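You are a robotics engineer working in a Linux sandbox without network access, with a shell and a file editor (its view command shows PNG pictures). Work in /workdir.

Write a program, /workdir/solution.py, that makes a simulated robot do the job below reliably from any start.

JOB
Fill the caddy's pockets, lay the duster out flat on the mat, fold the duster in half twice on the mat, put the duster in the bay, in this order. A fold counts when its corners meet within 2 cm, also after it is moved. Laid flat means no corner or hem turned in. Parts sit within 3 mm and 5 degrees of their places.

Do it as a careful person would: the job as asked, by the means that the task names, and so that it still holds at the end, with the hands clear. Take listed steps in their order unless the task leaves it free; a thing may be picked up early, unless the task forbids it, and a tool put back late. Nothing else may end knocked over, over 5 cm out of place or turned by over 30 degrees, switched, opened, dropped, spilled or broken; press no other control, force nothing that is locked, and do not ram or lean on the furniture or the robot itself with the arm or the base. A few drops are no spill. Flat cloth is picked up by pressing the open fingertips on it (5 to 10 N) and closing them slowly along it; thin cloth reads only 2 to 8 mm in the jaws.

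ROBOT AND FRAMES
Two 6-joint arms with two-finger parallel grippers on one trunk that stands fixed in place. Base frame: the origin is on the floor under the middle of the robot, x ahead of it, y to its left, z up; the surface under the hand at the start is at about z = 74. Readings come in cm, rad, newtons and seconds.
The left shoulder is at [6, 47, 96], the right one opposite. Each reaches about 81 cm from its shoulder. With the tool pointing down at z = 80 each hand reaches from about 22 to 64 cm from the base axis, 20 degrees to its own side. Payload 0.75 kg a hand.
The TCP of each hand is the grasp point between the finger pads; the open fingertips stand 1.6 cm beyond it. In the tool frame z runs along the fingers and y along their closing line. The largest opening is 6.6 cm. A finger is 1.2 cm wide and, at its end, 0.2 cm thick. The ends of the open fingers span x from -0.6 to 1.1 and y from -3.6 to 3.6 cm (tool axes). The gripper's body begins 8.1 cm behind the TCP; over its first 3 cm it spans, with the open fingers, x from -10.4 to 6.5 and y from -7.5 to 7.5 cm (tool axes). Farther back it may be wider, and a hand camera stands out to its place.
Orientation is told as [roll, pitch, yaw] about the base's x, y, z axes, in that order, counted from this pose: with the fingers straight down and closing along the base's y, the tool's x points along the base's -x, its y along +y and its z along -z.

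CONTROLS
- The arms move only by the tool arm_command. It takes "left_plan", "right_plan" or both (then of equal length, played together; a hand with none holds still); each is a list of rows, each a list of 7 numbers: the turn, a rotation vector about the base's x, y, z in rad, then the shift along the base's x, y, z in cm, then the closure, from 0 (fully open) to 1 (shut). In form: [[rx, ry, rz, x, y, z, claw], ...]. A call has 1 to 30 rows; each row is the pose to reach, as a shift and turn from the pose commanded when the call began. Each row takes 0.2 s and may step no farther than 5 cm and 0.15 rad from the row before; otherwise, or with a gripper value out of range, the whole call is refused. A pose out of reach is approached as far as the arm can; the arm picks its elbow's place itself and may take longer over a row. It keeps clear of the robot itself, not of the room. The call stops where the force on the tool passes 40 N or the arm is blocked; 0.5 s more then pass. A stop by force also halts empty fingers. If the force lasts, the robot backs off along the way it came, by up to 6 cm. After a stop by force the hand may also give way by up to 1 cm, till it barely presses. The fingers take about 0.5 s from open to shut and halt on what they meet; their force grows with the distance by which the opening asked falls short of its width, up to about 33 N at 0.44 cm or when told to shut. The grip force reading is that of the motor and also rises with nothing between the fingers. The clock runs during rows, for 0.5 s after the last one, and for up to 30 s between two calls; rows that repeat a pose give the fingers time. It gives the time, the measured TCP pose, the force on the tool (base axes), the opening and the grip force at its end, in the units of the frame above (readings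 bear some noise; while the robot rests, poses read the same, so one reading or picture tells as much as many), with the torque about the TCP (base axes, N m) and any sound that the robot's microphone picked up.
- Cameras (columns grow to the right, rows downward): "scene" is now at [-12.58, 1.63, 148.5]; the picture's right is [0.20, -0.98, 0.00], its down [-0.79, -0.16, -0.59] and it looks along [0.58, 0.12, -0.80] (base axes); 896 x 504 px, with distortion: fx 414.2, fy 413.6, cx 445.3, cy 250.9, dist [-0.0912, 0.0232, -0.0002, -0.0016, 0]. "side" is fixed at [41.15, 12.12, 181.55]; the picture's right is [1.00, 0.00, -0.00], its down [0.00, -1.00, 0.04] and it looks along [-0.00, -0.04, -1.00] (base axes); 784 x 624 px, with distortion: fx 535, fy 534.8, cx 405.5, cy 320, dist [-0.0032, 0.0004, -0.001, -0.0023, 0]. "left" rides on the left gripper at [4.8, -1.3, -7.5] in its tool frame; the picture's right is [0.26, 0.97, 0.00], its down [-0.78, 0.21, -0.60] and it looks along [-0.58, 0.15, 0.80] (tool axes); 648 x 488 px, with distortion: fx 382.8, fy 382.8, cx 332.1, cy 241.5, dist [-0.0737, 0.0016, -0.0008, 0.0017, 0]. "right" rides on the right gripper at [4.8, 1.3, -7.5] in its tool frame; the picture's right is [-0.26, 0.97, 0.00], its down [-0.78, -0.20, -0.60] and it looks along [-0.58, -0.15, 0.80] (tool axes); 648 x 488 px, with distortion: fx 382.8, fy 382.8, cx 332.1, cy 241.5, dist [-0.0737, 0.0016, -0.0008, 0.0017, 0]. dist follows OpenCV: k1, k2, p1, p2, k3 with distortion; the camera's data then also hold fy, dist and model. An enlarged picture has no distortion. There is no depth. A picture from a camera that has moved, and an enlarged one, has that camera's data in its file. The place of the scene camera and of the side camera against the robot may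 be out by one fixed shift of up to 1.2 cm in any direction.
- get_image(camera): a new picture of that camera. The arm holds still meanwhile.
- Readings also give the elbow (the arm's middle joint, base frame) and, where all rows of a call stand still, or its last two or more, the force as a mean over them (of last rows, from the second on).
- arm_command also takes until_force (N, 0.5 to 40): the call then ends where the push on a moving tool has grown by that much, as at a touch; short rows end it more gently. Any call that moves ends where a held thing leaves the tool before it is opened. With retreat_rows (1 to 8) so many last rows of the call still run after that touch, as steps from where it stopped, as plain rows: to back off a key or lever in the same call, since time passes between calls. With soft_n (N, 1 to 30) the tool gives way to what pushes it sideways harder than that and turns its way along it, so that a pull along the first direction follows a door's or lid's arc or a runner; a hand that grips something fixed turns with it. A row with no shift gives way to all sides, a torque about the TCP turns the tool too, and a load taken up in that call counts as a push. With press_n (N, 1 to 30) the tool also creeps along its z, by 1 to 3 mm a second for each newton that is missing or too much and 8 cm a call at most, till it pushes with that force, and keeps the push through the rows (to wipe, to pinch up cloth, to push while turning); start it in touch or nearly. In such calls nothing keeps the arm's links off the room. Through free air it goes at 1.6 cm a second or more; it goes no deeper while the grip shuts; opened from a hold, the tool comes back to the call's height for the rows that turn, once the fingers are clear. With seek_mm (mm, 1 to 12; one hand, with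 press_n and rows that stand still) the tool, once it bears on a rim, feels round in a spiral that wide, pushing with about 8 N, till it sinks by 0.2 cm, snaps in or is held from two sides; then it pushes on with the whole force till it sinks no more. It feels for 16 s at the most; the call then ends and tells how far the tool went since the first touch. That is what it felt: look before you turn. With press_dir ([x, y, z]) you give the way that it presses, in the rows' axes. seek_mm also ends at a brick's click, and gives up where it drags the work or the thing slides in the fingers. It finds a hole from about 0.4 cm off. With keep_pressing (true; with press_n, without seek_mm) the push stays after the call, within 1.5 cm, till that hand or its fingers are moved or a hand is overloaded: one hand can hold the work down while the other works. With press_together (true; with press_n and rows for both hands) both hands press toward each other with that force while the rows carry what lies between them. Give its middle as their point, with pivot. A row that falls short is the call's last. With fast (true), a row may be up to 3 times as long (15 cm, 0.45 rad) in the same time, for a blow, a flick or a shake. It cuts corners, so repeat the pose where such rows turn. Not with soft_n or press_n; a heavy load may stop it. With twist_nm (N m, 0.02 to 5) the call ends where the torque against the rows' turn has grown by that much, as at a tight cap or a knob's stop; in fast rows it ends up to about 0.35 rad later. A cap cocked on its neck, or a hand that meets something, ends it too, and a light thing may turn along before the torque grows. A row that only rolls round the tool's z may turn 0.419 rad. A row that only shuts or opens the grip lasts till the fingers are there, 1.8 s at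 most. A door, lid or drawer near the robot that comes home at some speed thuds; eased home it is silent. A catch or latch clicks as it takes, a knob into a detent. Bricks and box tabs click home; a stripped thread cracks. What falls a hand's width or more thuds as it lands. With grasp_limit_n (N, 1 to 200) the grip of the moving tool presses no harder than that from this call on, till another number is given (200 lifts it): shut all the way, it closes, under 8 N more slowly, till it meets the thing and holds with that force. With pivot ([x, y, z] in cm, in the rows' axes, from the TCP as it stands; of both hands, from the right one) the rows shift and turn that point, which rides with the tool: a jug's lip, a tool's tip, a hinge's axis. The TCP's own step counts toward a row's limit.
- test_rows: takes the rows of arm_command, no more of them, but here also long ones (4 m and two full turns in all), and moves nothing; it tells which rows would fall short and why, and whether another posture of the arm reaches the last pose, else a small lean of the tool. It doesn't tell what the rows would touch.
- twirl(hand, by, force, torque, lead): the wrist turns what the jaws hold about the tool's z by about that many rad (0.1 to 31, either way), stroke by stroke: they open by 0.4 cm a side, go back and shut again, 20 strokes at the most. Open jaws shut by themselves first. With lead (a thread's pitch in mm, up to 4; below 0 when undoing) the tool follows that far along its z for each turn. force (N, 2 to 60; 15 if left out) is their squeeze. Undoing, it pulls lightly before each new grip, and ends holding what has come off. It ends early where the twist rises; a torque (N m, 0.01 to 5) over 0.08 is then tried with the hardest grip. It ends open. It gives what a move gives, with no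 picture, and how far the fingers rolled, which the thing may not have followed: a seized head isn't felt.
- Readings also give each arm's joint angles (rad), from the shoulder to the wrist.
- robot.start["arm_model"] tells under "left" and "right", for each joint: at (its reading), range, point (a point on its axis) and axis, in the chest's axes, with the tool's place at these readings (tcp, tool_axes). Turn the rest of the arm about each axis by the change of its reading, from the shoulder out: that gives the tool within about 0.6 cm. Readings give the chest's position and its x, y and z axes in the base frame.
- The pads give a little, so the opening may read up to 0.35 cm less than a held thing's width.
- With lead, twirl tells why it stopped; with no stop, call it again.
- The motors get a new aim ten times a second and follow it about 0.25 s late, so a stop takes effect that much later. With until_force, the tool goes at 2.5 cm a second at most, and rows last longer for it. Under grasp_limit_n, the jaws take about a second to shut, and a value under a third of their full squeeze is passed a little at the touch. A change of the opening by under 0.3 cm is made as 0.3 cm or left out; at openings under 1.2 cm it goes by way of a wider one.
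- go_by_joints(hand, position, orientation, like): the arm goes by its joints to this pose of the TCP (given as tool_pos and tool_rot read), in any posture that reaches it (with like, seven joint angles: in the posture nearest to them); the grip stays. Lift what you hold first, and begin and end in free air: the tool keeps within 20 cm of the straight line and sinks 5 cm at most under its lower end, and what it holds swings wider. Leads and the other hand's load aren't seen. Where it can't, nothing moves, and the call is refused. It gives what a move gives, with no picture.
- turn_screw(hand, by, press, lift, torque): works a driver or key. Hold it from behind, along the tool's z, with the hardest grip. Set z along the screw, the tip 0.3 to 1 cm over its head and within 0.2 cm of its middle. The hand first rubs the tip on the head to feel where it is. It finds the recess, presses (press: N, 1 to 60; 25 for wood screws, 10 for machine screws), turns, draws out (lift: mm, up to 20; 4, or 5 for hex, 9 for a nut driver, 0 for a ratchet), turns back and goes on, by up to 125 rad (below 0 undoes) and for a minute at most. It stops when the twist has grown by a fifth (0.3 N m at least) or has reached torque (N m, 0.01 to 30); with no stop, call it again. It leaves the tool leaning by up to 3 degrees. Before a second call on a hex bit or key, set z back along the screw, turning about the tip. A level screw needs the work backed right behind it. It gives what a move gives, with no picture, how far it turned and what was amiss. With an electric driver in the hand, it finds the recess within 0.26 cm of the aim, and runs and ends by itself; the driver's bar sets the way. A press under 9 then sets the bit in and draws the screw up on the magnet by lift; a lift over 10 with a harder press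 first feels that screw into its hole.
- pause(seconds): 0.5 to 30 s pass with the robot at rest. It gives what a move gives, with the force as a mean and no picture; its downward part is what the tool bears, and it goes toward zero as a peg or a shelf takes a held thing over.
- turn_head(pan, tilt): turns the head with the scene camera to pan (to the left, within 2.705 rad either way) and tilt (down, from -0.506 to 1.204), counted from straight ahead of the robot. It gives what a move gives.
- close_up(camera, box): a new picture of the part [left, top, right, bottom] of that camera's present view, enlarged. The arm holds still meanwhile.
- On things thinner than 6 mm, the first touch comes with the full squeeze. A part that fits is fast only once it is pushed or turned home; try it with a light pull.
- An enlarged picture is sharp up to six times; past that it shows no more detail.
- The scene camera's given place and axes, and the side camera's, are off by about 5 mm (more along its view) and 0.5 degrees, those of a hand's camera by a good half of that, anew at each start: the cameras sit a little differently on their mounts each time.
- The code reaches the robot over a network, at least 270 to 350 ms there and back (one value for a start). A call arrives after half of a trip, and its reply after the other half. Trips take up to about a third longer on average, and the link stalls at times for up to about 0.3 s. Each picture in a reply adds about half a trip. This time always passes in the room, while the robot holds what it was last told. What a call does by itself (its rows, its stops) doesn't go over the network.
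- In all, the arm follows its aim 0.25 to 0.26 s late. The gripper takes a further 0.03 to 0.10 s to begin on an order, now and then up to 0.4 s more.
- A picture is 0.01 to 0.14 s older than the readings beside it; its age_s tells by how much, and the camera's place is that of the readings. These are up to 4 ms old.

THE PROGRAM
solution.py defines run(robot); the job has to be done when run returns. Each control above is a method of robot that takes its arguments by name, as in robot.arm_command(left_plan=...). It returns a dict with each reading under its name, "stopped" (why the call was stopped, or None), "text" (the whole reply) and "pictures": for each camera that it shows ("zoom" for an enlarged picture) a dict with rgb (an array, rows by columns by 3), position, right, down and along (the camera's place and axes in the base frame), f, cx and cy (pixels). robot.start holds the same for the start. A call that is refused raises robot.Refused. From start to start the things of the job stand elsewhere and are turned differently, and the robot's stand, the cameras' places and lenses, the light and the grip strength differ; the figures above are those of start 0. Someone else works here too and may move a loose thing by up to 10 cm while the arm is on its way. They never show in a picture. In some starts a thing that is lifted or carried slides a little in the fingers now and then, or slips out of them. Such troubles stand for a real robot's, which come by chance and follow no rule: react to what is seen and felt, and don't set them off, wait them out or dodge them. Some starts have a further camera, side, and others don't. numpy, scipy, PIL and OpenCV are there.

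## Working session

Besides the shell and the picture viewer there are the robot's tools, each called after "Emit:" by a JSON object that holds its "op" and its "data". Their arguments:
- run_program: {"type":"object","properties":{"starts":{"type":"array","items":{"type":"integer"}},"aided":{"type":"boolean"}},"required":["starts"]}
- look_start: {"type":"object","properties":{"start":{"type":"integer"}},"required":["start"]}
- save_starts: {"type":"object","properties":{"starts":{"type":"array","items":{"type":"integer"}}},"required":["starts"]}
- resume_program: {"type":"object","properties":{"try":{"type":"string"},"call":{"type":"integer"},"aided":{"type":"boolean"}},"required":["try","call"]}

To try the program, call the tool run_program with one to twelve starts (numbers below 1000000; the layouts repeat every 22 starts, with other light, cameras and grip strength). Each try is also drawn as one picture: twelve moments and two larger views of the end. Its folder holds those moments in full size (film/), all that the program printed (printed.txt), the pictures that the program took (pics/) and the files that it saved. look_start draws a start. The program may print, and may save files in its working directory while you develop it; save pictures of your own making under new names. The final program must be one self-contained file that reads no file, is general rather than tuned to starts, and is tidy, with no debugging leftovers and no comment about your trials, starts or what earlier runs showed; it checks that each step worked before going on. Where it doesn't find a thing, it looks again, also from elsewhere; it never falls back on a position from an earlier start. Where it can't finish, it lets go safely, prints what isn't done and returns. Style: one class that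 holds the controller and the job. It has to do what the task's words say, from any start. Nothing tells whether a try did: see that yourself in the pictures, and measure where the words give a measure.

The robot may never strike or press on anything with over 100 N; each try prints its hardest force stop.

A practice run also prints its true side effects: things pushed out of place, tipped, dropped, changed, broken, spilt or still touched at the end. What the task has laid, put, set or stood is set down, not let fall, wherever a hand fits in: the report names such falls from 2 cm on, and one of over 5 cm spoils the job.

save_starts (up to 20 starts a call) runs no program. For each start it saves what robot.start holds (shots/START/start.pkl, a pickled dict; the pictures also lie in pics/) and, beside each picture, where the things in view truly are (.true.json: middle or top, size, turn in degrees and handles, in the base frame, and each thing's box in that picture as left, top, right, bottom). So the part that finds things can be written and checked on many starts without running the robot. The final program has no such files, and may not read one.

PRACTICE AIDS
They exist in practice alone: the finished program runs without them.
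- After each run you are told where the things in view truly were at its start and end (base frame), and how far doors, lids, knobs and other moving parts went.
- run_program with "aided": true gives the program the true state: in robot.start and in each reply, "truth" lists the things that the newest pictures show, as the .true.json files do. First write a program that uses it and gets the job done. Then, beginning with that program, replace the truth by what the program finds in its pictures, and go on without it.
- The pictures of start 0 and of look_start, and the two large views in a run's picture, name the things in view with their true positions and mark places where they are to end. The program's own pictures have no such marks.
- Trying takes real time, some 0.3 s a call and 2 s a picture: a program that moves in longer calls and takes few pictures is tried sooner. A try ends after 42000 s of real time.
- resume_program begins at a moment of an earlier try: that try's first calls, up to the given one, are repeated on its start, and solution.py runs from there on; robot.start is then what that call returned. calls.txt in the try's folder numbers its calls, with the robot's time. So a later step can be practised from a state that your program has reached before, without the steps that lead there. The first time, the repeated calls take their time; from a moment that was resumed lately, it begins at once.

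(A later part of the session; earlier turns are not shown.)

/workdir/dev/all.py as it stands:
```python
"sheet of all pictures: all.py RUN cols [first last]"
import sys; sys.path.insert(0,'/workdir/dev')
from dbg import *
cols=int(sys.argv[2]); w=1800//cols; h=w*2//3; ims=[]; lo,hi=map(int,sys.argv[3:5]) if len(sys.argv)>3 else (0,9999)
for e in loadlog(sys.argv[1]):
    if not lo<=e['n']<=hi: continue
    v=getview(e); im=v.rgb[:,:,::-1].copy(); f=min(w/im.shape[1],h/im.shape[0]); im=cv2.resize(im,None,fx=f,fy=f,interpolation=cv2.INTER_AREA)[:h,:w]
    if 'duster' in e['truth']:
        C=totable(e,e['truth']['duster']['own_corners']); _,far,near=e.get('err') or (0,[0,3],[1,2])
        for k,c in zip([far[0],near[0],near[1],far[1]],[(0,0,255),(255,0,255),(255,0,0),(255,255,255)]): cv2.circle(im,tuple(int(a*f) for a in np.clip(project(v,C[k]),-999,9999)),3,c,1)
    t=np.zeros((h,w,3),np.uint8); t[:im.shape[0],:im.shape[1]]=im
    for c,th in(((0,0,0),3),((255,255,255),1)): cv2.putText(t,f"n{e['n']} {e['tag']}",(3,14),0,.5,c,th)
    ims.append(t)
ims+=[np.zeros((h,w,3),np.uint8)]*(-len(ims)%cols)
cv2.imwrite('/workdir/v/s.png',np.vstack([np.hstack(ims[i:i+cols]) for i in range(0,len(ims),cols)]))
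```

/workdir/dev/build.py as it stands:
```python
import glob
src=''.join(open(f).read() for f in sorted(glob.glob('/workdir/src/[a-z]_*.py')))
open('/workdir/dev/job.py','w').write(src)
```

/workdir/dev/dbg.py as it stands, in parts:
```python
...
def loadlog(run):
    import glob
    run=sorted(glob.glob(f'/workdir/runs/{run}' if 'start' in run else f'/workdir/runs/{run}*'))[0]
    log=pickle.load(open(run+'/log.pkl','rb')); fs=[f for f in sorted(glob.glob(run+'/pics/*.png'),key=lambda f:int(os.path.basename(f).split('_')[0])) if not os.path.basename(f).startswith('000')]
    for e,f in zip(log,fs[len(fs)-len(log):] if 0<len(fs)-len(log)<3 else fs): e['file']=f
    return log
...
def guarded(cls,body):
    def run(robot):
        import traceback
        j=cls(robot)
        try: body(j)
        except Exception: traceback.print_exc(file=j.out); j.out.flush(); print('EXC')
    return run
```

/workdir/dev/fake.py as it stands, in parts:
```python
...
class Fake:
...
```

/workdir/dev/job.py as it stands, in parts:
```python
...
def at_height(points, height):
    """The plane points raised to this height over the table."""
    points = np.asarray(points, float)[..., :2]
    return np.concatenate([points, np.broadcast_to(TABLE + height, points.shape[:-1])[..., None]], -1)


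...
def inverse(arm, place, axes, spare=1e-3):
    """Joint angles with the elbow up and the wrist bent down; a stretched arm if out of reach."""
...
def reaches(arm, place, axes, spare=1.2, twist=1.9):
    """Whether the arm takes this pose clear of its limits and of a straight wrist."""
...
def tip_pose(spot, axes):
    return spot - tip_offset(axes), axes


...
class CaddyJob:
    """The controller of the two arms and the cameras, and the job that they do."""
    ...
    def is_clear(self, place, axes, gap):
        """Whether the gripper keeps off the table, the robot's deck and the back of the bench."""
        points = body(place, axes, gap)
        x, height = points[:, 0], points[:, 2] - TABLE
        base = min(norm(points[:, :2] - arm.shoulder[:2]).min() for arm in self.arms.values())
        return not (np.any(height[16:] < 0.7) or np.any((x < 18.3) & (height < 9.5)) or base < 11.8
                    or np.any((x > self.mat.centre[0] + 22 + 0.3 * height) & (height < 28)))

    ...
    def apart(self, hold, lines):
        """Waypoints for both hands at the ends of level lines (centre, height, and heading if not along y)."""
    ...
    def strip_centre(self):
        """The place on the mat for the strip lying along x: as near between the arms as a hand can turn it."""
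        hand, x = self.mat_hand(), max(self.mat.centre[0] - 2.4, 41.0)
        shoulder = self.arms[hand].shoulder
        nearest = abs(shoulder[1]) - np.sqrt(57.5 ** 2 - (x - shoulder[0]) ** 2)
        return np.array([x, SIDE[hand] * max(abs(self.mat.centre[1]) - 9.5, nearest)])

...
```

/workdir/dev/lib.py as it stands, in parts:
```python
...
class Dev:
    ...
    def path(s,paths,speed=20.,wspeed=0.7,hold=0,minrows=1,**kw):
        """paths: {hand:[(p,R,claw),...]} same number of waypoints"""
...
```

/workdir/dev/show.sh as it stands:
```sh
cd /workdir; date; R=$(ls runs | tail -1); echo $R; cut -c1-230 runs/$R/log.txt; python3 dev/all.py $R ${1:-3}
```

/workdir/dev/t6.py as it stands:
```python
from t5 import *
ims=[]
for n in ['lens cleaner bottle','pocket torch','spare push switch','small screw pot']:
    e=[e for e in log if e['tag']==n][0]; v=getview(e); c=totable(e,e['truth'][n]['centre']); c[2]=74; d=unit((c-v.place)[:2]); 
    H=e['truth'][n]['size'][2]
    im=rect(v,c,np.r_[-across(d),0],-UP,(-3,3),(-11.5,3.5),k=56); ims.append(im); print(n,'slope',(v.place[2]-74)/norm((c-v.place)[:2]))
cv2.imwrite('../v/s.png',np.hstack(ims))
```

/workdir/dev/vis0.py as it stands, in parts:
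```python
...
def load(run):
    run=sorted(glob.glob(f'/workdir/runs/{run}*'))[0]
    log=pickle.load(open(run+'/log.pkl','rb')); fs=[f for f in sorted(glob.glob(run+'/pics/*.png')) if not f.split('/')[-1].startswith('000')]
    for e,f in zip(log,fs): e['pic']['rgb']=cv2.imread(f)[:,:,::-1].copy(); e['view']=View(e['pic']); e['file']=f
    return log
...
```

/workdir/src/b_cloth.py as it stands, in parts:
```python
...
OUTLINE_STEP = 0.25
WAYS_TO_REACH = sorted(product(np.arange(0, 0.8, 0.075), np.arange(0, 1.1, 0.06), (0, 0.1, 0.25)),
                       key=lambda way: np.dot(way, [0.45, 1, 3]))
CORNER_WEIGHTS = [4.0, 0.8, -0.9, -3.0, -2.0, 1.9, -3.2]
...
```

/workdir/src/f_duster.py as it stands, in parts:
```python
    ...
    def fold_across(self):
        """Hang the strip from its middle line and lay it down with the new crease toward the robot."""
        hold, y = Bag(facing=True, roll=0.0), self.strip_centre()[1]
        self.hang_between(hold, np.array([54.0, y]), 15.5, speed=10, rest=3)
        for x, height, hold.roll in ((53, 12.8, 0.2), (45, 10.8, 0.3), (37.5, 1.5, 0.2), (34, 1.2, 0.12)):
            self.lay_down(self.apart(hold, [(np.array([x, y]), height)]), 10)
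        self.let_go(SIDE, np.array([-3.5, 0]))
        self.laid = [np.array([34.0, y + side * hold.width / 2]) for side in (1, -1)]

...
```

```bash
cd /workdir; cat > /tmp/t8.py <<'E'
import sys; sys.path.insert(0,'/workdir/dev')
from fake import *
from u1 import *
for n in [0,1,3,5,7,6,8,14,9,10,13,16]:
    r=Fake(n,[]); j=CaddyJob(r)
    j.mat,j.scene_fix,errs,_=pickle.load(open(f'/workdir/cache/{n}.pkl','rb'))
    for h in SIDE: j.arms[h].errors=errs[h]
    c=j.strip_centre(); print(n,c,end=' ')
    hold=Bag(facing=True,width=10.8,roll=0.)
    for x,z in ((53,12.8),(45,10.8),(37.5,1.5),(35.5,1.2),(34,1.2)):
        ok=[]
        for hold.roll in np.arange(-.5,.6,.025):
            P=j.apart(hold,[(np.array([x,c[1]]),z)])
            if all(reaches(j.arms[h],*tip_pose(at_height(*P[h][0][:2]),P[h][0][2])) and j.is_clear(*tip_pose(at_height(*P[h][0][:2]),P[h][0][2]),0.) for h in SIDE): ok.append(hold.roll)
        print(x,'%.2f..%.2f'%(min(ok),max(ok)) if ok else None,end=' | ')
    hold.roll=.2; P=j.apart(hold,[(np.array([37.5,c[1]]),1.5)]); print([inverse(j.arms[h],*tip_pose(at_height(*P[h][0][:2]),P[h][0][2]))-j.arms[h].errors[:6] for h in SIDE])
print(j.arms[L].limits.T)
E
python3 /tmp/t8.py
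```

```text
0 [48.5   8.62] 53 0.03..0.58 | 45 -0.50..0.43 | 37.5 -0.50..0.20 | 35.5 -0.50..0.15 | 34 -0.50..0.13 | [array([ 0.58,  0.55,  2.14,  1.81,  0.54, -2.67]), array([ 0.92,  0.77,  1.61,  1.45,  0.3 , -2.1 ])]
1 [46.7  6.4] 53 0.05..0.58 | 45 -0.47..0.53 | 37.5 -0.50..0.23 | 35.5 -0.50..0.20 | 34 -0.50..0.15 | [array([ 0.67,  0.58,  2.07,  1.78,  0.48, -2.73]), array([ 0.87,  0.73,  1.7 ,  1.57,  0.37, -2.23])]
3 [47.89  7.61] 53 -0.20..0.53 | 45 -0.50..0.35 | 37.5 -0.50..0.15 | 35.5 -0.50..0.13 | 34 -0.50..0.13 | [array([ 0.63,  0.56,  2.11,  1.82,  0.53, -2.77]), array([ 0.87,  0.75,  1.65,  1.55,  0.25, -2.18])]
5 [48.02  7.77] 53 -0.02..0.58 | 45 -0.50..0.45 | 37.5 -0.50..0.20 | 35.5 -0.50..0.15 | 34 -0.50..0.13 | [array([ 0.62,  0.56,  2.11,  1.8 ,  0.51, -2.73]), array([ 0.91,  0.76,  1.66,  1.45,  0.33, -2.11])]
7 [48.37  8.14] 53 0.03..0.58 | 45 -0.50..0.45 | 37.5 -0.50..0.18 | 35.5 -0.50..0.13 | 34 -0.50..0.08 | [array([ 0.58,  0.55,  2.13,  1.9 ,  0.54, -2.72]), array([ 0.9 ,  0.77,  1.63,  1.5 ,  0.33, -2.07])]
6 [42.67  2.69] 53 -0.25..0.58 | 45 -0.50..0.43 | 37.5 -0.50..0.23 | 35.5 -0.50..0.18 | 34 -0.50..0.13 | [array([ 0.74,  0.6 ,  1.99,  1.78,  0.43, -2.56]), array([ 0.82,  0.68,  1.83,  1.69,  0.34, -2.42])]
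8 [43.2   3.18] 53 -0.32..0.55 | 45 -0.50..0.38 | 37.5 -0.50..0.18 | 35.5 -0.50..0.13 | 34 -0.50..0.10 | [array([ 0.71,  0.6 ,  2.  ,  1.87,  0.44, -2.69]), array([ 0.82,  0.69,  1.82,  1.66,  0.32, -2.37])]
14 [41.    1.37] 53 -0.32..0.58 | 45 -0.50..0.53 | 37.5 -0.50..0.20 | 35.5 -0.50..0.15 | 34 -0.50..0.10 | [array([ 0.76,  0.62,  1.95,  1.77,  0.41, -2.56]), array([ 0.79,  0.66,  1.87,  1.78,  0.42, -2.5 ])]
9 [41.   -1.38] 53 -0.30..0.58 | 45 -0.50..0.48 | 37.5 -0.50..0.25 | 35.5 -0.50..0.20 | 34 -0.50..0.15 | [array([ 0.8 ,  0.66,  1.87,  1.72,  0.37, -2.5 ]), array([ 0.77,  0.63,  1.95,  1.71,  0.44, -2.54])]
10 [41.26 -1.79] 53 -0.22..0.58 | 45 -0.50..0.45 | 37.5 -0.50..0.25 | 35.5 -0.50..0.20 | 34 -0.50..0.18 | [array([ 0.81,  0.66,  1.86,  1.72,  0.34, -2.45]), array([ 0.75,  0.62,  1.96,  1.78,  0.49, -2.54])]
13 [41.61 -1.88] 53 -0.20..0.58 | 45 -0.50..0.53 | 37.5 -0.50..0.25 | 35.5 -0.50..0.20 | 34 -0.50..0.18 | [array([ 0.82,  0.67,  1.85,  1.72,  0.38, -2.45]), array([ 0.75,  0.62,  1.97,  1.75,  0.4 , -2.65])]
16 [41.   -1.35] 53 -0.25..0.58 | 45 -0.50..0.55 | 37.5 -0.50..0.23 | 35.5 -0.50..0.18 | 34 -0.50..0.13 | [array([ 0.8 ,  0.65,  1.87,  1.82,  0.38, -2.52]), array([ 0.73,  0.62,  1.96,  1.79,  0.45, -2.54])]
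[[-3.05 -1.82  0.03 -3.05 -1.83 -3.05]
 [ 3.05  1.22  3.11  3.05  2.2   3.05]]
```

```bash
cd /workdir; python3 - <<'E'
p='/workdir/src/b_cloth.py'; s=open(p).read()
s=s.replace("product(np.arange(0, 0.8, 0.075), np.arange","product(0.075 * np.arange(-3, 11), np.arange").replace("key=lambda way: np.dot(way, [0.45, 1, 3]))","key=lambda way: np.dot(np.abs(way), [0.45, 1, 3]))")
open(p,'w').write(s)
p='/workdir/src/f_duster.py'; s=open(p).read()
s=s.replace("(37.5, 1.5, 0.2), (34, 1.2, 0.12))","(37.5, 1.5, 0.16), (34, 1.2, 0.08))")
open(p,'w').write(s)
E
python3 dev/build.py; python3 /tmp/t6.py | grep -A1 straddle | cut -c1-220 | grep -v '^--' | head -8; cat > solution.py <<'E'
import sys; sys.path.insert(0,'/workdir/dev')
from u1 import *
run=guarded(U,test)
E
```

```text
  ridge lean -0.02  ridge lean -0.02  straddle [True, True]
    54 [(0.0, 0.0), (0.15, 0.0)] 5.1    53 [(0.0, 0.0), (0.0, 0.0)] 5.1    45 [(0.0, 0.0), (0.0, 0.0)] 5.1    37.5 [(0.0, 0.0), (0.0, 0.0)] 5.1    34 [(0.0, 0.0), (0.0, 0.0)] 5.1
  ridge lean -0.02  ridge lean -0.02  straddle [True, True]
    54 [(0.0, 0.0), (0.15, 0.0)] 5.1    53 [(0.0, 0.0), (0.0, 0.0)] 5.1    45 [(0.0, 0.0), (0.0, 0.0)] 5.1    37.5 [(0.0, 0.0), (0.0, 0.0)] 5.1    34 [(0.0, 0.0), (0.0, 0.0)] 5.1
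  ridge lean -0.02  ridge lean -0.02  straddle [True, True]
    54 [(0.0, 0.0), (0.15, 0.0)] 5.1    53 [(0.0, 0.0), (0.0, 0.0)] 5.1    45 [(0.0, 0.0), (0.0, 0.0)] 5.1    37.5 [(0.07, 0.0), (0.0, 0.0)] 5.1    34 [(0.08, 0.0), (0.0, 0.0)] 5.1
  ridge lean -0.02  ridge lean -0.02  straddle [True, True]
    54 [(0.0, 0.0), (0.0, 0.0)] 5.1    53 [(0.0, 0.0), (0.0, 0.0)] 5.1    45 [(0.0, 0.0), (0.0, 0.0)] 5.1    37.5 [(0.0, 0.0), (0.0, 0.0)] 5.1    34 [(0.0, 0.0), (0.0, 0.0)] 5.1
```

Emit:
{"op": "resume_program", "data": {"try": "052_start9", "call": 227, "aided": true}}

```text
start 9: the program ran to its end; ended at 751 s after 119 calls; force stops 0; side effects: none; picture: runs/079_start9/film.png
truly, at the start (base frame, cm): lens cleaner bottle middle [56.5, -36.7, 78.8], turned 165.0 degrees; pocket line tester middle [27.2, -33.4, 77.4], turned 69.0 degrees; pocket torch middle [35.5, -31.1, 77.8], turned 45.0 degrees; fuse case middle [42.3, -34.2, 75.8], turned 6.0 degrees; spare lock relay middle [41.6, -25.8, 75.9], turned 62.0 degrees; spare push switch middle [48.1, -28.5, 75.8], turned -164.0 degrees; small screw pot middle [50.2, -36.2, 76.0], turned -158.0 degrees; duster middle [39.4, 13.9, 75.5], its own corners [[44.1, 20.2, 74.1], [40.2, 14.9, 74.1], [29.0, 5.1, 74.1], [29.5, 14.5, 74.1]], 28% lying open; mat top [39.6, -6.0, 74.0], turned -90.0 degrees; bay top [45.6, -52.5, 74.4], turned -90.0 degrees; service caddy middle [38.8, -52.5, 75.2], turned -90.0 degrees; leaflet middle [74.3, -35.7, 87.3], turned -87.0 degrees
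truly, at the end (base frame, cm): lens cleaner bottle middle [32.6, -45.7, 79.2], turned 164.0 degrees; pocket line tester middle [32.7, -52.5, 77.8], turned 89.0 degrees; pocket torch middle [32.6, -59.4, 78.2], turned 43.0 degrees; fuse case middle [26.0, -45.1, 76.2], turned -90.0 degrees; spare lock relay middle [26.0, -50.4, 76.3], turned 90.0 degrees; spare push switch middle [26.1, -54.9, 76.2], turned 46.0 degrees; small screw pot middle [26.0, -59.9, 76.4], turned 171.0 degrees; duster middle [51.7, 0.6, 74.4], its own corners [[37.3, -12.4, 74.1], [42.4, 15.4, 75.9], [55.8, 14.2, 74.3], [55.6, -13.6, 74.3]], 71% lying open; mat top [39.6, -6.0, 74.0], turned -90.0 degrees; bay top [45.7, -52.5, 74.4], turned -90.0 degrees; service caddy middle [38.8, -52.5, 75.2], turned -90.0 degrees
```

```bash
sh /workdir/dev/show.sh 5 | grep -v "  at [lr]"
```

```text
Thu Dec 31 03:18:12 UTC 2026
079_start9
[1|p1|t468|r2] LOOK 1.01 at [1.58 0.83] [29.75 29.68 28.96 29.46] 0 [0.36 0.52 0.02 0.09] 0.41 0.03 true 1.0 top 0.7 [29.1, 29.3, 29.4, 29.7, 41.2, 41.9]
[1|p1|t468|r2] FOLD1 {'left': 0.55, 'right': 0.55}
[6|p1|t482|r66]   up l [41.36  7.13 74.75] o=0.21 g=31.3 r [ 41.43 -17.41  75.25] o=0.21 g=32.2
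[16|p2|t507|r183] LOOK 0.51 at [-3.28  2.57] [14.66 29.28 14.93 29.93] 2 [1.09 0.19 0.36 0.35] 0.90 0.05 true 0.51 top 1.9 [29.0, 1.0, 29.2, 1.9, 28.1, 30.0]
[16|p2|t507|r183] ERR fold1 [ 1.7  -0.91  0.  ] [-0.3 -0.9 -0.1] top 1.9
[16|p2|t507|r183]   strip (True, True)
[16|p2|t507|r183] swivel [36.39 -3.43] [41.   -1.38] 1.0
[22|p3|t523|r223] LOOK 0.51 at [1.95 6.09] [14.63 29.44 14.96 29.53] 37 [0.8  0.22 0.33 0.45] 0.66 0.02 true 0.51 top 1.7 [28.8, 0.9, 28.9, 1.8, 27.9, 29.7]
[22|p3|t523|r223] ERR turned max 29.7 top 1.7 [1.8  0.19] [ 19.02 -22.87] [ 18.82 -21.97]
[22|p3|t523|r223] swivel [41.62  0.09] [41.   -1.38] 1.0
[28|p4|t539|r272] LOOK 0.51 at [2.2  6.21] [30.04 14.74 28.93 14.8 ] -23 [0.74 0.88 0.06 0.17] 0.69 0.05 true 0.52 top 1.6 [29.0, 1.0, 28.9, 1.8, 28.0, 29.8]
[28|p4|t539|r272] ERR turned max 29.8 top 1.6 [1.4 1.1] [ 27.86 -10.7 ] [27.17 -9.99]
[28|p4|t539|r272] swivel [41.87  0.21] [41.   -1.38] 0.457831928238554
[34|p5|t554|r299] LOOK 0.51 at [2.13 6.13] [30.13 14.72 29.02 14.85] -23 [0.77 0.82 0.09 0.15] 0.69 0.05 true 0.52 top 1.6 [29.0, 1.0, 29.0, 1.8, 28.1, 29.9]
[34|p5|t554|r299] ERR turned max 29.9 top 1.6 [1.4 1.1] [ 28.06 -10.4 ] [27.37 -9.7 ]
[34|p5|t554|r299] swivel [41.81  0.13] [41.   -1.38] 0.445336890366804
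[40|p6|t569|r327] LOOK 0.50 at [1.68 5.47] [30.31 14.72 28.53 14.79] -15 [0.83 0.89 0.06 0.08] 0.71 0.08 true 0.51 top 1.6 [29.2, 1.0, 29.1, 1.8, 28.3, 30.0]
[40|p6|t569|r327] ERR turned max 30.0 top 1.6 [1.2 1.3] [29.28 -6.7 ] [28.48 -6.1 ]
[40|p6|t569|r327] swivel [41.36 -0.54] [41.   -1.38] 0.29628686118206204
[46|p7|t584|r360] LOOK 0.50 at [1.34 4.85] [30.44 14.77 28.33 14.58] -6 [0.89 0.92 0.11 0.13] 0.70 0.10 true 0.51 top 1.6 [29.1, 1.0, 29.0, 1.8, 28.1, 30.0]
[46|p7|t584|r360] ERR turned max 30.0 top 1.6 [1.01 1.5 ] [29.89 -2.  ] [28.99 -1.5 ]
[46|p7|t584|r360] FOLD2 0.3
[58|p8|t611|r443] ERR ridge max 28.2 top 3.3 [0.61 1.5 ] [27.99 -3.2 ] [27.19 -2.69]
[64|p8|t632|r528]   up l [41.88  3.75 76.23] o=1.22 g=31.7 r [40.57 -6.46 76.15] o=0.36 g=31.8
[65|p9|t632|r531] ERR held max 25.3 top 4.7 [0.5 1.2] [25.19 -2.29] [23.9  -0.98]
[66|p10|t632|r535]   down l [41.88  3.75 76.23] o=1.22 r [40.57 -6.46 76.15] o=0.36
[69|p10|t642|r564]   GRIP False
[70|p11|t642|r566] LOOK 0.42 at [1.17 3.33] [27.27 15.02 21.53 15.52] -7 [2.24 1.34 0.08 0.5 ] 1.55 0.23 true 0.42 top 3.8 [25.8, 1.9, 24.6, 1.3, 24.3, 26.1]
[70|p11|t642|r566] ERR nogrip max 26.1 top 3.8 [0.4 1.2] [25.99 -2.29] [24.6  -0.99]
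[71|p12|t642|r568] LOOK 0.42 at [1.18 3.33] [27.22 15.05 21.56 15.47] -7 [2.2  1.32 0.1  0.51] 1.54 0.22 true 0.42 top 3.8 [25.8, 1.9, 24.6, 1.3, 24.3, 26.1]
[71|p12|t642|r569] pair (np.float64(0.54), np.float64(-1.0))
[76|p12|t665|r669]   up l [51.04  0.48 74.43] o=0.21 g=32.1 r [30.7   1.74 74.77] o=0.21 g=32.0
[82|p12|t676|r731]   width 27.8
[86|p12|t684|r768]   down l [35.02 14.04 75.12] o=0.19 r [ 34.47 -13.47  75.36] o=0.21
[91|p12|t695|r792] PASS rough
[92|p13|t695|r793] LOOK 0.90 at [6.14 5.9 ] [24.89 29.12 27.83 29.59] -0 [1.36 0.2  0.71 0.22] 1.73 0.10 true 0.91 top 2.1 [27.6, 21.9, 27.9, 29.4, 37.3, 38.0]
[98|p13|t709|r839]   up l [33.81  9.47 75.41] o=0.21 g=31.8 r [31.53 -9.71 75.22] o=0.0 g=25.4
[103|p13|t718|r873]   up r [32.37 -9.1  75.13] o=0.0 g=24.8
[108|p13|t727|r909]   up r [33.35 -8.17 74.81] o=0.19 g=31.9
[111|p13|t733|r932]   width 20.8
[115|p13|t741|r969]   down l [56.44  9.41 75.23] o=0.21 r [56.02 -9.4  75.25] o=0.19
[119|p13|t750|r1011] PASS turn
[119|p13|t750|r1011] RESULT none
```

View /workdir/v/s.png

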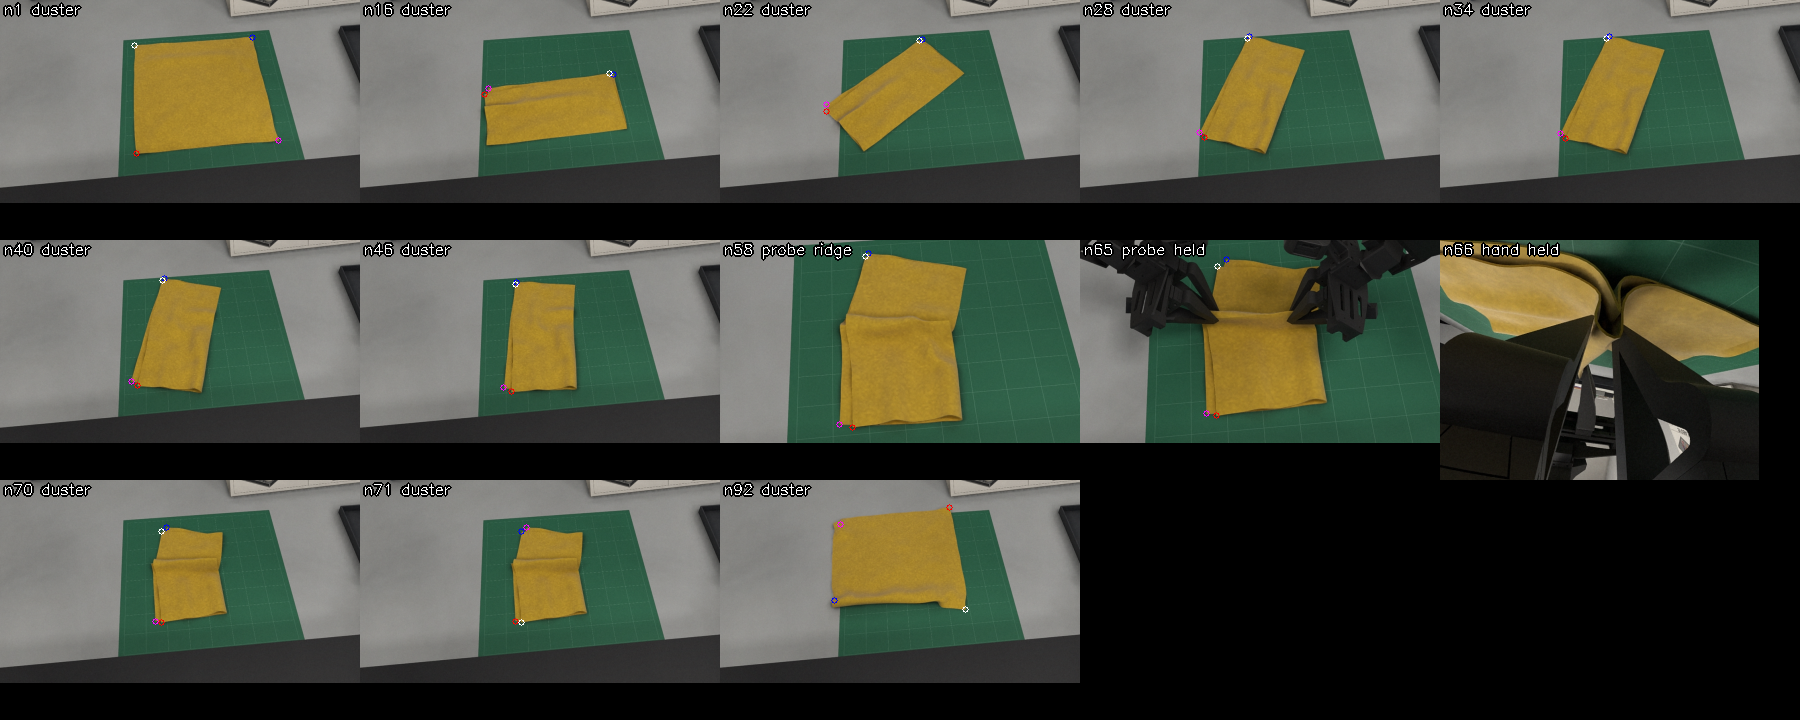

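```bash
cd /workdir; grep -n "  at [lr]\|swivel\|SHORT\|STOP" runs/079_start9/log.txt | cut -c1-150 | head -24; python3 - <<'E'
import sys; sys.path.insert(0,'/workdir/dev')
from dbg import *
E=loadlog('079_start9'); I=[cv2.imread(e['file']) for e in E if e['n'] in(16,58,65,66)]
I=[cv2.resize(i,(800,int(800*i.shape[0]/i.shape[1]))) for i in I]; H=max(i.shape[0] for i in I); I=[np.vstack([i,np.zeros((H-i.shape[0],800,3),np.uint8)]) for i in I]
cv2.imwrite('/workdir/v/a.png',np.vstack([np.hstack(I[:2])[:460],np.hstack(I[2:])]))
E
```

```text
3:[4|p1|t476|r21]   at l e=[ 0.04 -0.05 -0.01] lean=16 F=1.8 r e=[ 0.02  0.1  -0.04] lean=16 F=1.4
8:[16|p2|t507|r183] swivel [36.39 -3.43] [41.   -1.38] 1.0
9:[19|p2|t515|r199]   at r e=[-0.1   0.17 -0.04] lean=0 F=1.3
12:[22|p3|t523|r223] swivel [41.62  0.09] [41.   -1.38] 1.0
13:[25|p3|t531|r243]   at r e=[-0.04 -0.12 -0.13] lean=0 F=-1.0
16:[28|p4|t539|r272] swivel [41.87  0.21] [41.   -1.38] 0.457831928238554
17:[31|p4|t547|r282]   at r e=[-0.08 -0.06  1.11] lean=0 F=1.9
20:[34|p5|t554|r299] swivel [41.81  0.13] [41.   -1.38] 0.445336890366804
21:[37|p5|t562|r308]   at r e=[0.09 0.   1.11] lean=0 F=1.4
24:[40|p6|t569|r327] swivel [41.36 -0.54] [41.   -1.38] 0.29628686118206204
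25:[43|p6|t577|r338]   at r e=[0.06 0.09 0.07] lean=0 F=1.8
29:[49|p7|t591|r374]   at r e=[-0.04 -0.   -0.13] lean=-1 F=0.5
30:[54|p7|t602|r410]   at r e=[-0.12 -0.08  0.02] lean=2 F=1.4
32:[61|p8|t620|r463]   at l e=[ 0.01 -0.11  0.03] lean=43 F=2.6 r e=[ 0.01 -0.09 -0.02] lean=43 F=3.1
41:[74|p12|t654|r593]   at l e=[ 0.07 -0.18 -0.04] lean=-25 F=3.2 r e=[0.05 0.11 0.12] lean=40 F=1.7
47:[95|p13|t702|r808]   at l e=[-0.17  0.1  -0.06] lean=-1 F=3.5 r e=[-0.25 -0.27 -0.29] lean=-1 F=2.3
49:[101|p13|t714|r857]   at r e=[-0.32 -0.36 -0.08] lean=-1 F=1.3
51:[106|p13|t723|r889]   at r e=[-0.05  0.02  0.01] lean=-1 F=1.2
```

View /workdir/v/a.png

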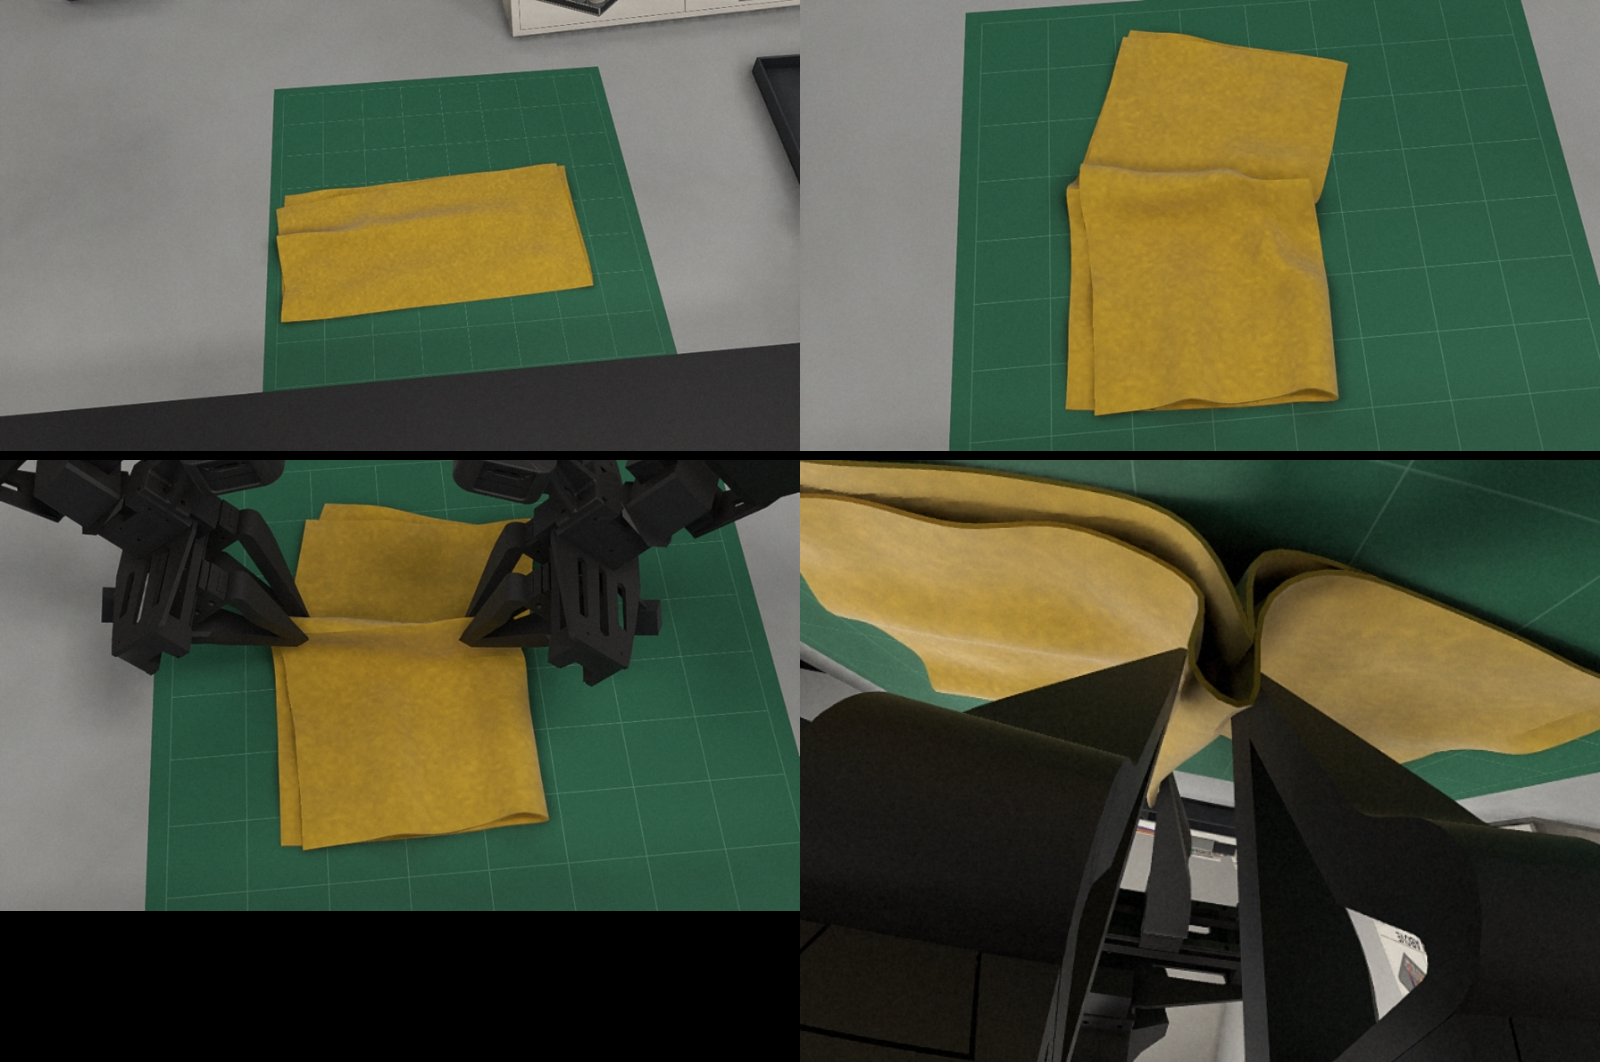

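```bash
cd /workdir; cat dev/f1tab.py; python3 dev/f1tab.py 2>&1 | cut -c1-200 | tail -40; grep -h "ERR fold1\|FOLD1" runs/05[3-9]*/log.txt runs/06*/log.txt runs/07*/log.txt | cut -c1-120
```

```text
import sys,glob,re; sys.path.insert(0,'/workdir/dev')
from dbg import *
for num in sys.argv[1:]:
  for r in sorted(glob.glob(f'/workdir/runs/{num}_start*')):
    T=open(r+'/log.txt').read().split('\n'); E=loadlog(os.path.basename(r)); ns=[int(l[1:].split('|')[0]) for l in T if '] FOLD1' in l]
    for k,n in enumerate(ns):
        D=[e for e in E if e['tag']=='duster']; a=[e for e in D if e['n']<=n][-1]; b=[e for e in D if e['n']>n]
        if not b: continue
        C0,C1=(np.array(e['truth']['duster']['own_corners']) for e in(a,b[0]))
        o=np.argsort(-C0[:,0]); far=sorted(o[:2],key=lambda k:-C0[k,1]); near=sorted(o[2:],key=lambda k:-C0[k,1])
        u=unit((C0[far].sum(0)-C0[near].sum(0))[:2]); v=unit((C0[far[0]]+C0[near[0]]-C0[far[1]]-C0[near[1]])[:2])
        S=[norm(C0[p]-C0[q]) for p,q in((far[0],near[0]),(far[1],near[1]),far,near)]
        aim=[l.split('aim')[1] for l in T if l.startswith(f'[{n}|') and ' aim' in l]
        print(r[-10:].split('/')[-1].replace('start',''),k,'skew*29 %5.1f'%(29.3*u@v),'sides',np.round(S,1),'z',np.round(C0[[far[0],near[0],far[1],near[1]],2]-74,1),'top %.1f'%(a['truth']['duster']['top_z']-74),'|',*[np.round((C1[q]-C1[p])[:2],1) for p,q in zip(far,near)],'c',far[0],*aim)
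[1|p1|t468|r2] FOLD1
[16|p2|t506|r206] ERR fold1 [-0.8 -0.3 -0.1] [-0.3 -0.2 -0.1] top 1.8
[1|p1|t468|r2] FOLD1
[16|p2|t502|r177] ERR fold1 [-1.2 -0.3  0. ] [-0.4  0.  -0.1] top 2.1
[1|p1|t468|r2] FOLD1
[17|p2|t509|r164] ERR fold1 [ 0.31  3.9  -0.5 ] [-0.91 -1.5  -0.1 ] top 2.6
[13|p3|t497|r50] FOLD1 {'left': 0.55, 'right': 0.9}
[30|p4|t542|r204] ERR fold1 [-1.3  1.2  0. ] [0.81 1.7  0.  ] top 2.6
[1|p1|t468|r2] FOLD1 {'left': 0.55, 'right': 0.55}
[16|p2|t507|r183] ERR fold1 [ 1.7  -0.91  0.  ] [-0.3 -0.9 -0.1] top 1.9
```

```bash
cd /workdir; cat runs/04[4-9]*/log.txt runs/05[0-2]*/log.txt | grep -o " o=[0-9.]* g=[0-9.]*" | python3 -c "
import sys,collections
c=collections.Counter(round(float(l.split()[0][2:])/.05)*.05 for l in sys.stdin)
print([(round(k,2),v) for k,v in sorted(c.items())])"; python3 -c "
import json,glob
t=json.load(open(glob.glob('shots/9/**/*scene*.true.json',recursive=True)[0]))
print([x for x in (t if isinstance(t,list) else t.get('things',t)) if x['name']=='duster'])"
```

```text
[(0.0, 438), (0.05, 12), (0.1, 3), (0.15, 264), (0.2, 1016), (0.25, 744), (0.3, 123), (0.35, 56), (0.4, 58), (0.45, 24), (0.5, 12), (0.55, 5), (0.6, 4), (0.65, 7), (0.7, 7), (0.75, 5), (0.8, 5), (0.85, 9), (0.9, 3), (0.95, 2), (1.0, 6), (1.05, 8), (1.1, 2), (1.15, 3), (1.2, 2), (1.25, 1), (1.35, 1)]
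[{'name': 'duster', 'centre': [39.4, 13.9, 75.5], 'corners': [[41.6, 24.3, 75.5], [28.4, 6.7, 74.1], [31.0, 2.3, 74.1], [46.6, 13.6, 76.3]], 'top_z': 78.8, 'own_corners': [[44.1, 20.2, 74.1], [40.2, 14.9, 74.1], [29.0, 5.1, 74.1], [29.5, 14.5, 74.1]], 'lies_open': 0.28, 'box': [356, 236, 444, 305]}]
```

```bash
cd /workdir; python3 dev/f1tab.py 044 047 050 052 2>&1 | cut -c1-170 | sed 's/sides.*top/top/' ; grep -n "fold_bias\|def first_fold_pinches" -A0 dev/job_050.py dev/job_052.py dev/f_044.py | head; sed -n '/def first_fold_pinches/,/def packet_path/p' dev/job_052.py | head -40
```

```text
044_0 0 skew*29  -0.5 top 0.7 | [-1.1  0.5] [-1.   0.4] c 1
044_0 1 skew*29   0.5 top 1.0 | [-24.1   0.8] [-29.    0.4] c 1
44_11 0 skew*29   0.5 top 1.1 | [-1.9  0.3] [-0.4  0.1] c 0
44_14 0 skew*29  -0.1 top 1.3 | [-0.8  0. ] [-1.9 -0.3] c 0
44_14 1 skew*29  -0.0 top 0.8 | [-1.1 -0.1] [-1.  0.] c 3
44_15 0 skew*29   0.6 top 0.9 | [-0.9 -0.4] [-1.1 -0.6] c 0
44_16 0 skew*29   0.5 top 1.3 | [ 2.2 -2. ] [-1.6 -1.7] c 2
44_20 0 skew*29   0.0 top 1.2 | [-0.8 -0.9] [-2.7 -0.8] c 2
044_4 0 skew*29  -0.4 top 1.0 | [-0.5  0.5] [-0.8  0.4] c 1
044_4 1 skew*29  -0.1 top 1.1 | [-2.4  0.2] [-2.   0.3] c 1
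044_6 0 skew*29   0.4 top 0.7 | [-1.2  0.1] [-0.8 -0.2] c 2
47_10 0 skew*29   0.0 top 0.9 | [-1.  -0.5] [-1.3 -0.5] c 2
47_14 0 skew*29  -0.7 top 1.4 | [-3.5  0.5] [-1.   0.6] c 2
47_15 0 skew*29  -0.2 top 1.1 | [-2.9  1.6] [0.  0.9] c 1
47_19 0 skew*29   0.2 top 1.4 | [-0.2  0.1] [-0.5 -0.7] c 0
50_12 0 skew*29  -0.1 top 0.9 | [-1.3  0.9] [-0.8 -0.4] c 1
50_13 0 skew*29   0.1 top 1.4 | [-0.1  1.1] [-0.1 -0.8] c 1
50_13 1 skew*29  -0.4 top 1.3 | [0.3 0.2] [-0.5 -0.1] c 3
50_14 0 skew*29  -0.6 top 0.7 | [-0.9  0.5] [-0.8  0.3] c 3
50_16 0 skew*29   0.7 top 1.3 | [-1.3 -0.5] [-1.1 -0.5] c 0
050_6 0 skew*29   0.4 top 1.2 | [ 0.  -0.9] [-0.6 -0.9] c 0
050_8 0 skew*29   2.8 top 2.3 | [-2.1 -1.9] [ 0.6 -1.6] c 0
050_9 0 skew*29   0.0 top 0.7 | [-0.1 -1.2] [-4.3 -2.5] c 2
050_9 1 skew*29   0.5 top 1.3 | [-0.8 -0.6] [-0.5 -0.3] c 2
050_9 2 skew*29  -0.3 top 1.5 | [-0.4  2.6] [-0.7 -1. ] c 3
052_0 0 skew*29  -0.2 top 0.7 | [-0.6 -0.1] [-0.9  0. ] c 1
052_0 1 skew*29   0.3 top 0.7 | [-1.1  0.4] [-2.  -2.9] c 0
052_1 0 skew*29   1.0 top 1.1 | [-0.9 -0.4] [-0.7 -0.9] c 2
52_10 0 skew*29   0.3 top 0.8 | [-1.1  0. ] [-0.9 -0.5] c 0
52_13 0 skew*29  -0.8 top 1.7 | [-0.3  1.6] [ 0.1 -0.2] c 3
52_13 1 skew*29   1.2 top 2.5 | [-1.2  0.2] [-0.2 -1.3] c 0
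52_14 0 skew*29  -1.2 top 1.6 | [-3.4  3.3] [-0.7  1.4] c 3
52_14 1 skew*29  -0.6 top 1.2 | [-5.2  2. ] [-1.5  2.3] c 3
52_14 2 skew*29  -0.5 top 1.2 | [-1.   0.9] [-1.9  0. ] c 3
52_16 0 skew*29  -0.1 top 1.0 | [-1.2  0. ] [-1.1  0.2] c 3
52_16 1 skew*29  -0.8 top 1.6 | [0.2 0. ] [-0.5 -0.4] c 3
52_16 2 skew*29   1.1 top 1.3 | [-3.8  2.5] [-3.  -3.7] c 0
52_16 3 skew*29   1.3 top 0.9 | [-0.6 -1.1] [-0.7 -0.9] c 0
052_3 0 skew*29   0.1 top 1.8 | [-0.3  0.1] [-1.4 -0.4] c 2
052_5 0 skew*29  -0.2 top 0.9 | [-0.7  0.4] [-1.4 -0.5] c 3
052_6 0 skew*29  -1.3 top 1.7 | [0.  0.5] [-1.1  0. ] c 3
052_6 1 skew*29  -1.4 top 1.3 | [-0.7  0.7] [-1.5  0.1] c 3
052_6 2 skew*29   0.9 top 1.9 | [-0.4 -1.1] [-2.4 -1.7] c 2
052_6 3 skew*29  -0.4 top 0.9 | [-0.9  0.9] [-0.3  0. ] c 2
052_6 4 skew*29   0.5 top 1.5 | [-1.3  0. ] [ 0.  -0.3] c 2
052_6 5 skew*29   0.3 top 1.1 | [-0.8 -0.8] [-2.2 -0.7] c 2
052_8 0 skew*29  -0.6 top 1.1 | [0.  0.3] [-0.6  0.1] c 3
052_9 0 skew*29   0.4 top 0.7 | [-1.9 -0.2] [-1.5 -0.2] c 3
052_9 1 skew*29  -0.7 top 1.9 | [-0.2 -0.1] [-0.5  0.2] c 0
052_9 2 skew*29  -0.9 top 1.3 | [-1.2  0.8] [-0.5  0.5] c 3
052_9 3 skew*29   1.5 top 1.8 | [-1.1 -0.1] [-0.9 -1. ] c 0
dev/job_050.py:1662:    def first_fold_pinches(self, shape):
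--
dev/job_052.py:1754:    def first_fold_pinches(self, shape):
--
dev/f_044.py:310:    def first_fold_pinches(self, shape):
    def first_fold_pinches(self, shape):
        """Pinches at both ends of the flat duster's middle line, or None if it doesn't lie right."""
        if not (has_shape(shape, CLOTH, CLOTH, 1.15) and self.is_on_mat(shape) and abs(shape.yaw) < 0.35):
            return None
        ends = {LEFT: shape.corners[:2].mean(0), RIGHT: shape.corners[2:].mean(0)}
        line = heading(ends[LEFT] - ends[RIGHT])
        poses = {hand: self.stance(hand, at_height(ends[hand] - 2.2 * SIDE[hand] * toward(line), 0.3),
                                   line - np.pi * (hand == LEFT), 0.3) for hand in SIDE}
        return poses if all(poses.values()) else None

    def fold_lengthwise(self, poses):
        """Hang the duster from its middle line and lay it down with the crease toward the robot."""
        if not self.pinch(poses):
            self.put_back(*SIDE)
            return
        hold, end = Bag(facing=True), np.array([max(self.mat.centre[0] - 14, 34.0), self.work_centre()[1]])
        self.hang_between(hold, end + [19, 0], 15.5, speed=10, rest=3)
        self.lay_down(self.apart(hold, [(end + [back, 0], height)
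                                        for back, height in ((14, 11.5), (8, 9.5), (1.5, 4.5), (0, 3.2), (0, 1.0))]), 10)
        self.let_go(SIDE, np.array([-3.5, 0]))
        self.laid = [end + [0, side * hold.width / 2] for side in (1, -1)]

    def lead_packet(self, hand, end, yaw, points, speed=10):
        """Lead the packet by its crease toward an end, through points (distance before it, height, roll)."""
        left = across(toward(yaw))
        self.lay_down({hand: [(end + back * left, height, tool_axes(yaw, 0.0, roll), -SIDE[hand] * left)
                              for back, height, roll in points]}, speed)

    def fold_across(self, strip, roll=0.6):
        """Fold the strip in half toward the caddy.

        A pinch takes only the upper layer, except at the crease. So a ridge is raised there first;
        it runs across both layers, and the fingers then close on it at the strip's middle.
        """
        hand, middle = LEFT if strip.centre[1] > 3 else RIGHT, strip.corners.mean(0)
        crease = strip.corners[1:3].mean(0) + 1.2 * toward(strip.yaw)
        crease = self.stance(hand, at_height(crease, 0.3), strip.yaw, gap=6.5)
        ridge = self.stance(hand, at_height(middle, 0.45), strip.yaw)
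        if not (crease and ridge and self.pinch({hand: crease}, 6.5, middle)):
            self.park(hand)
```

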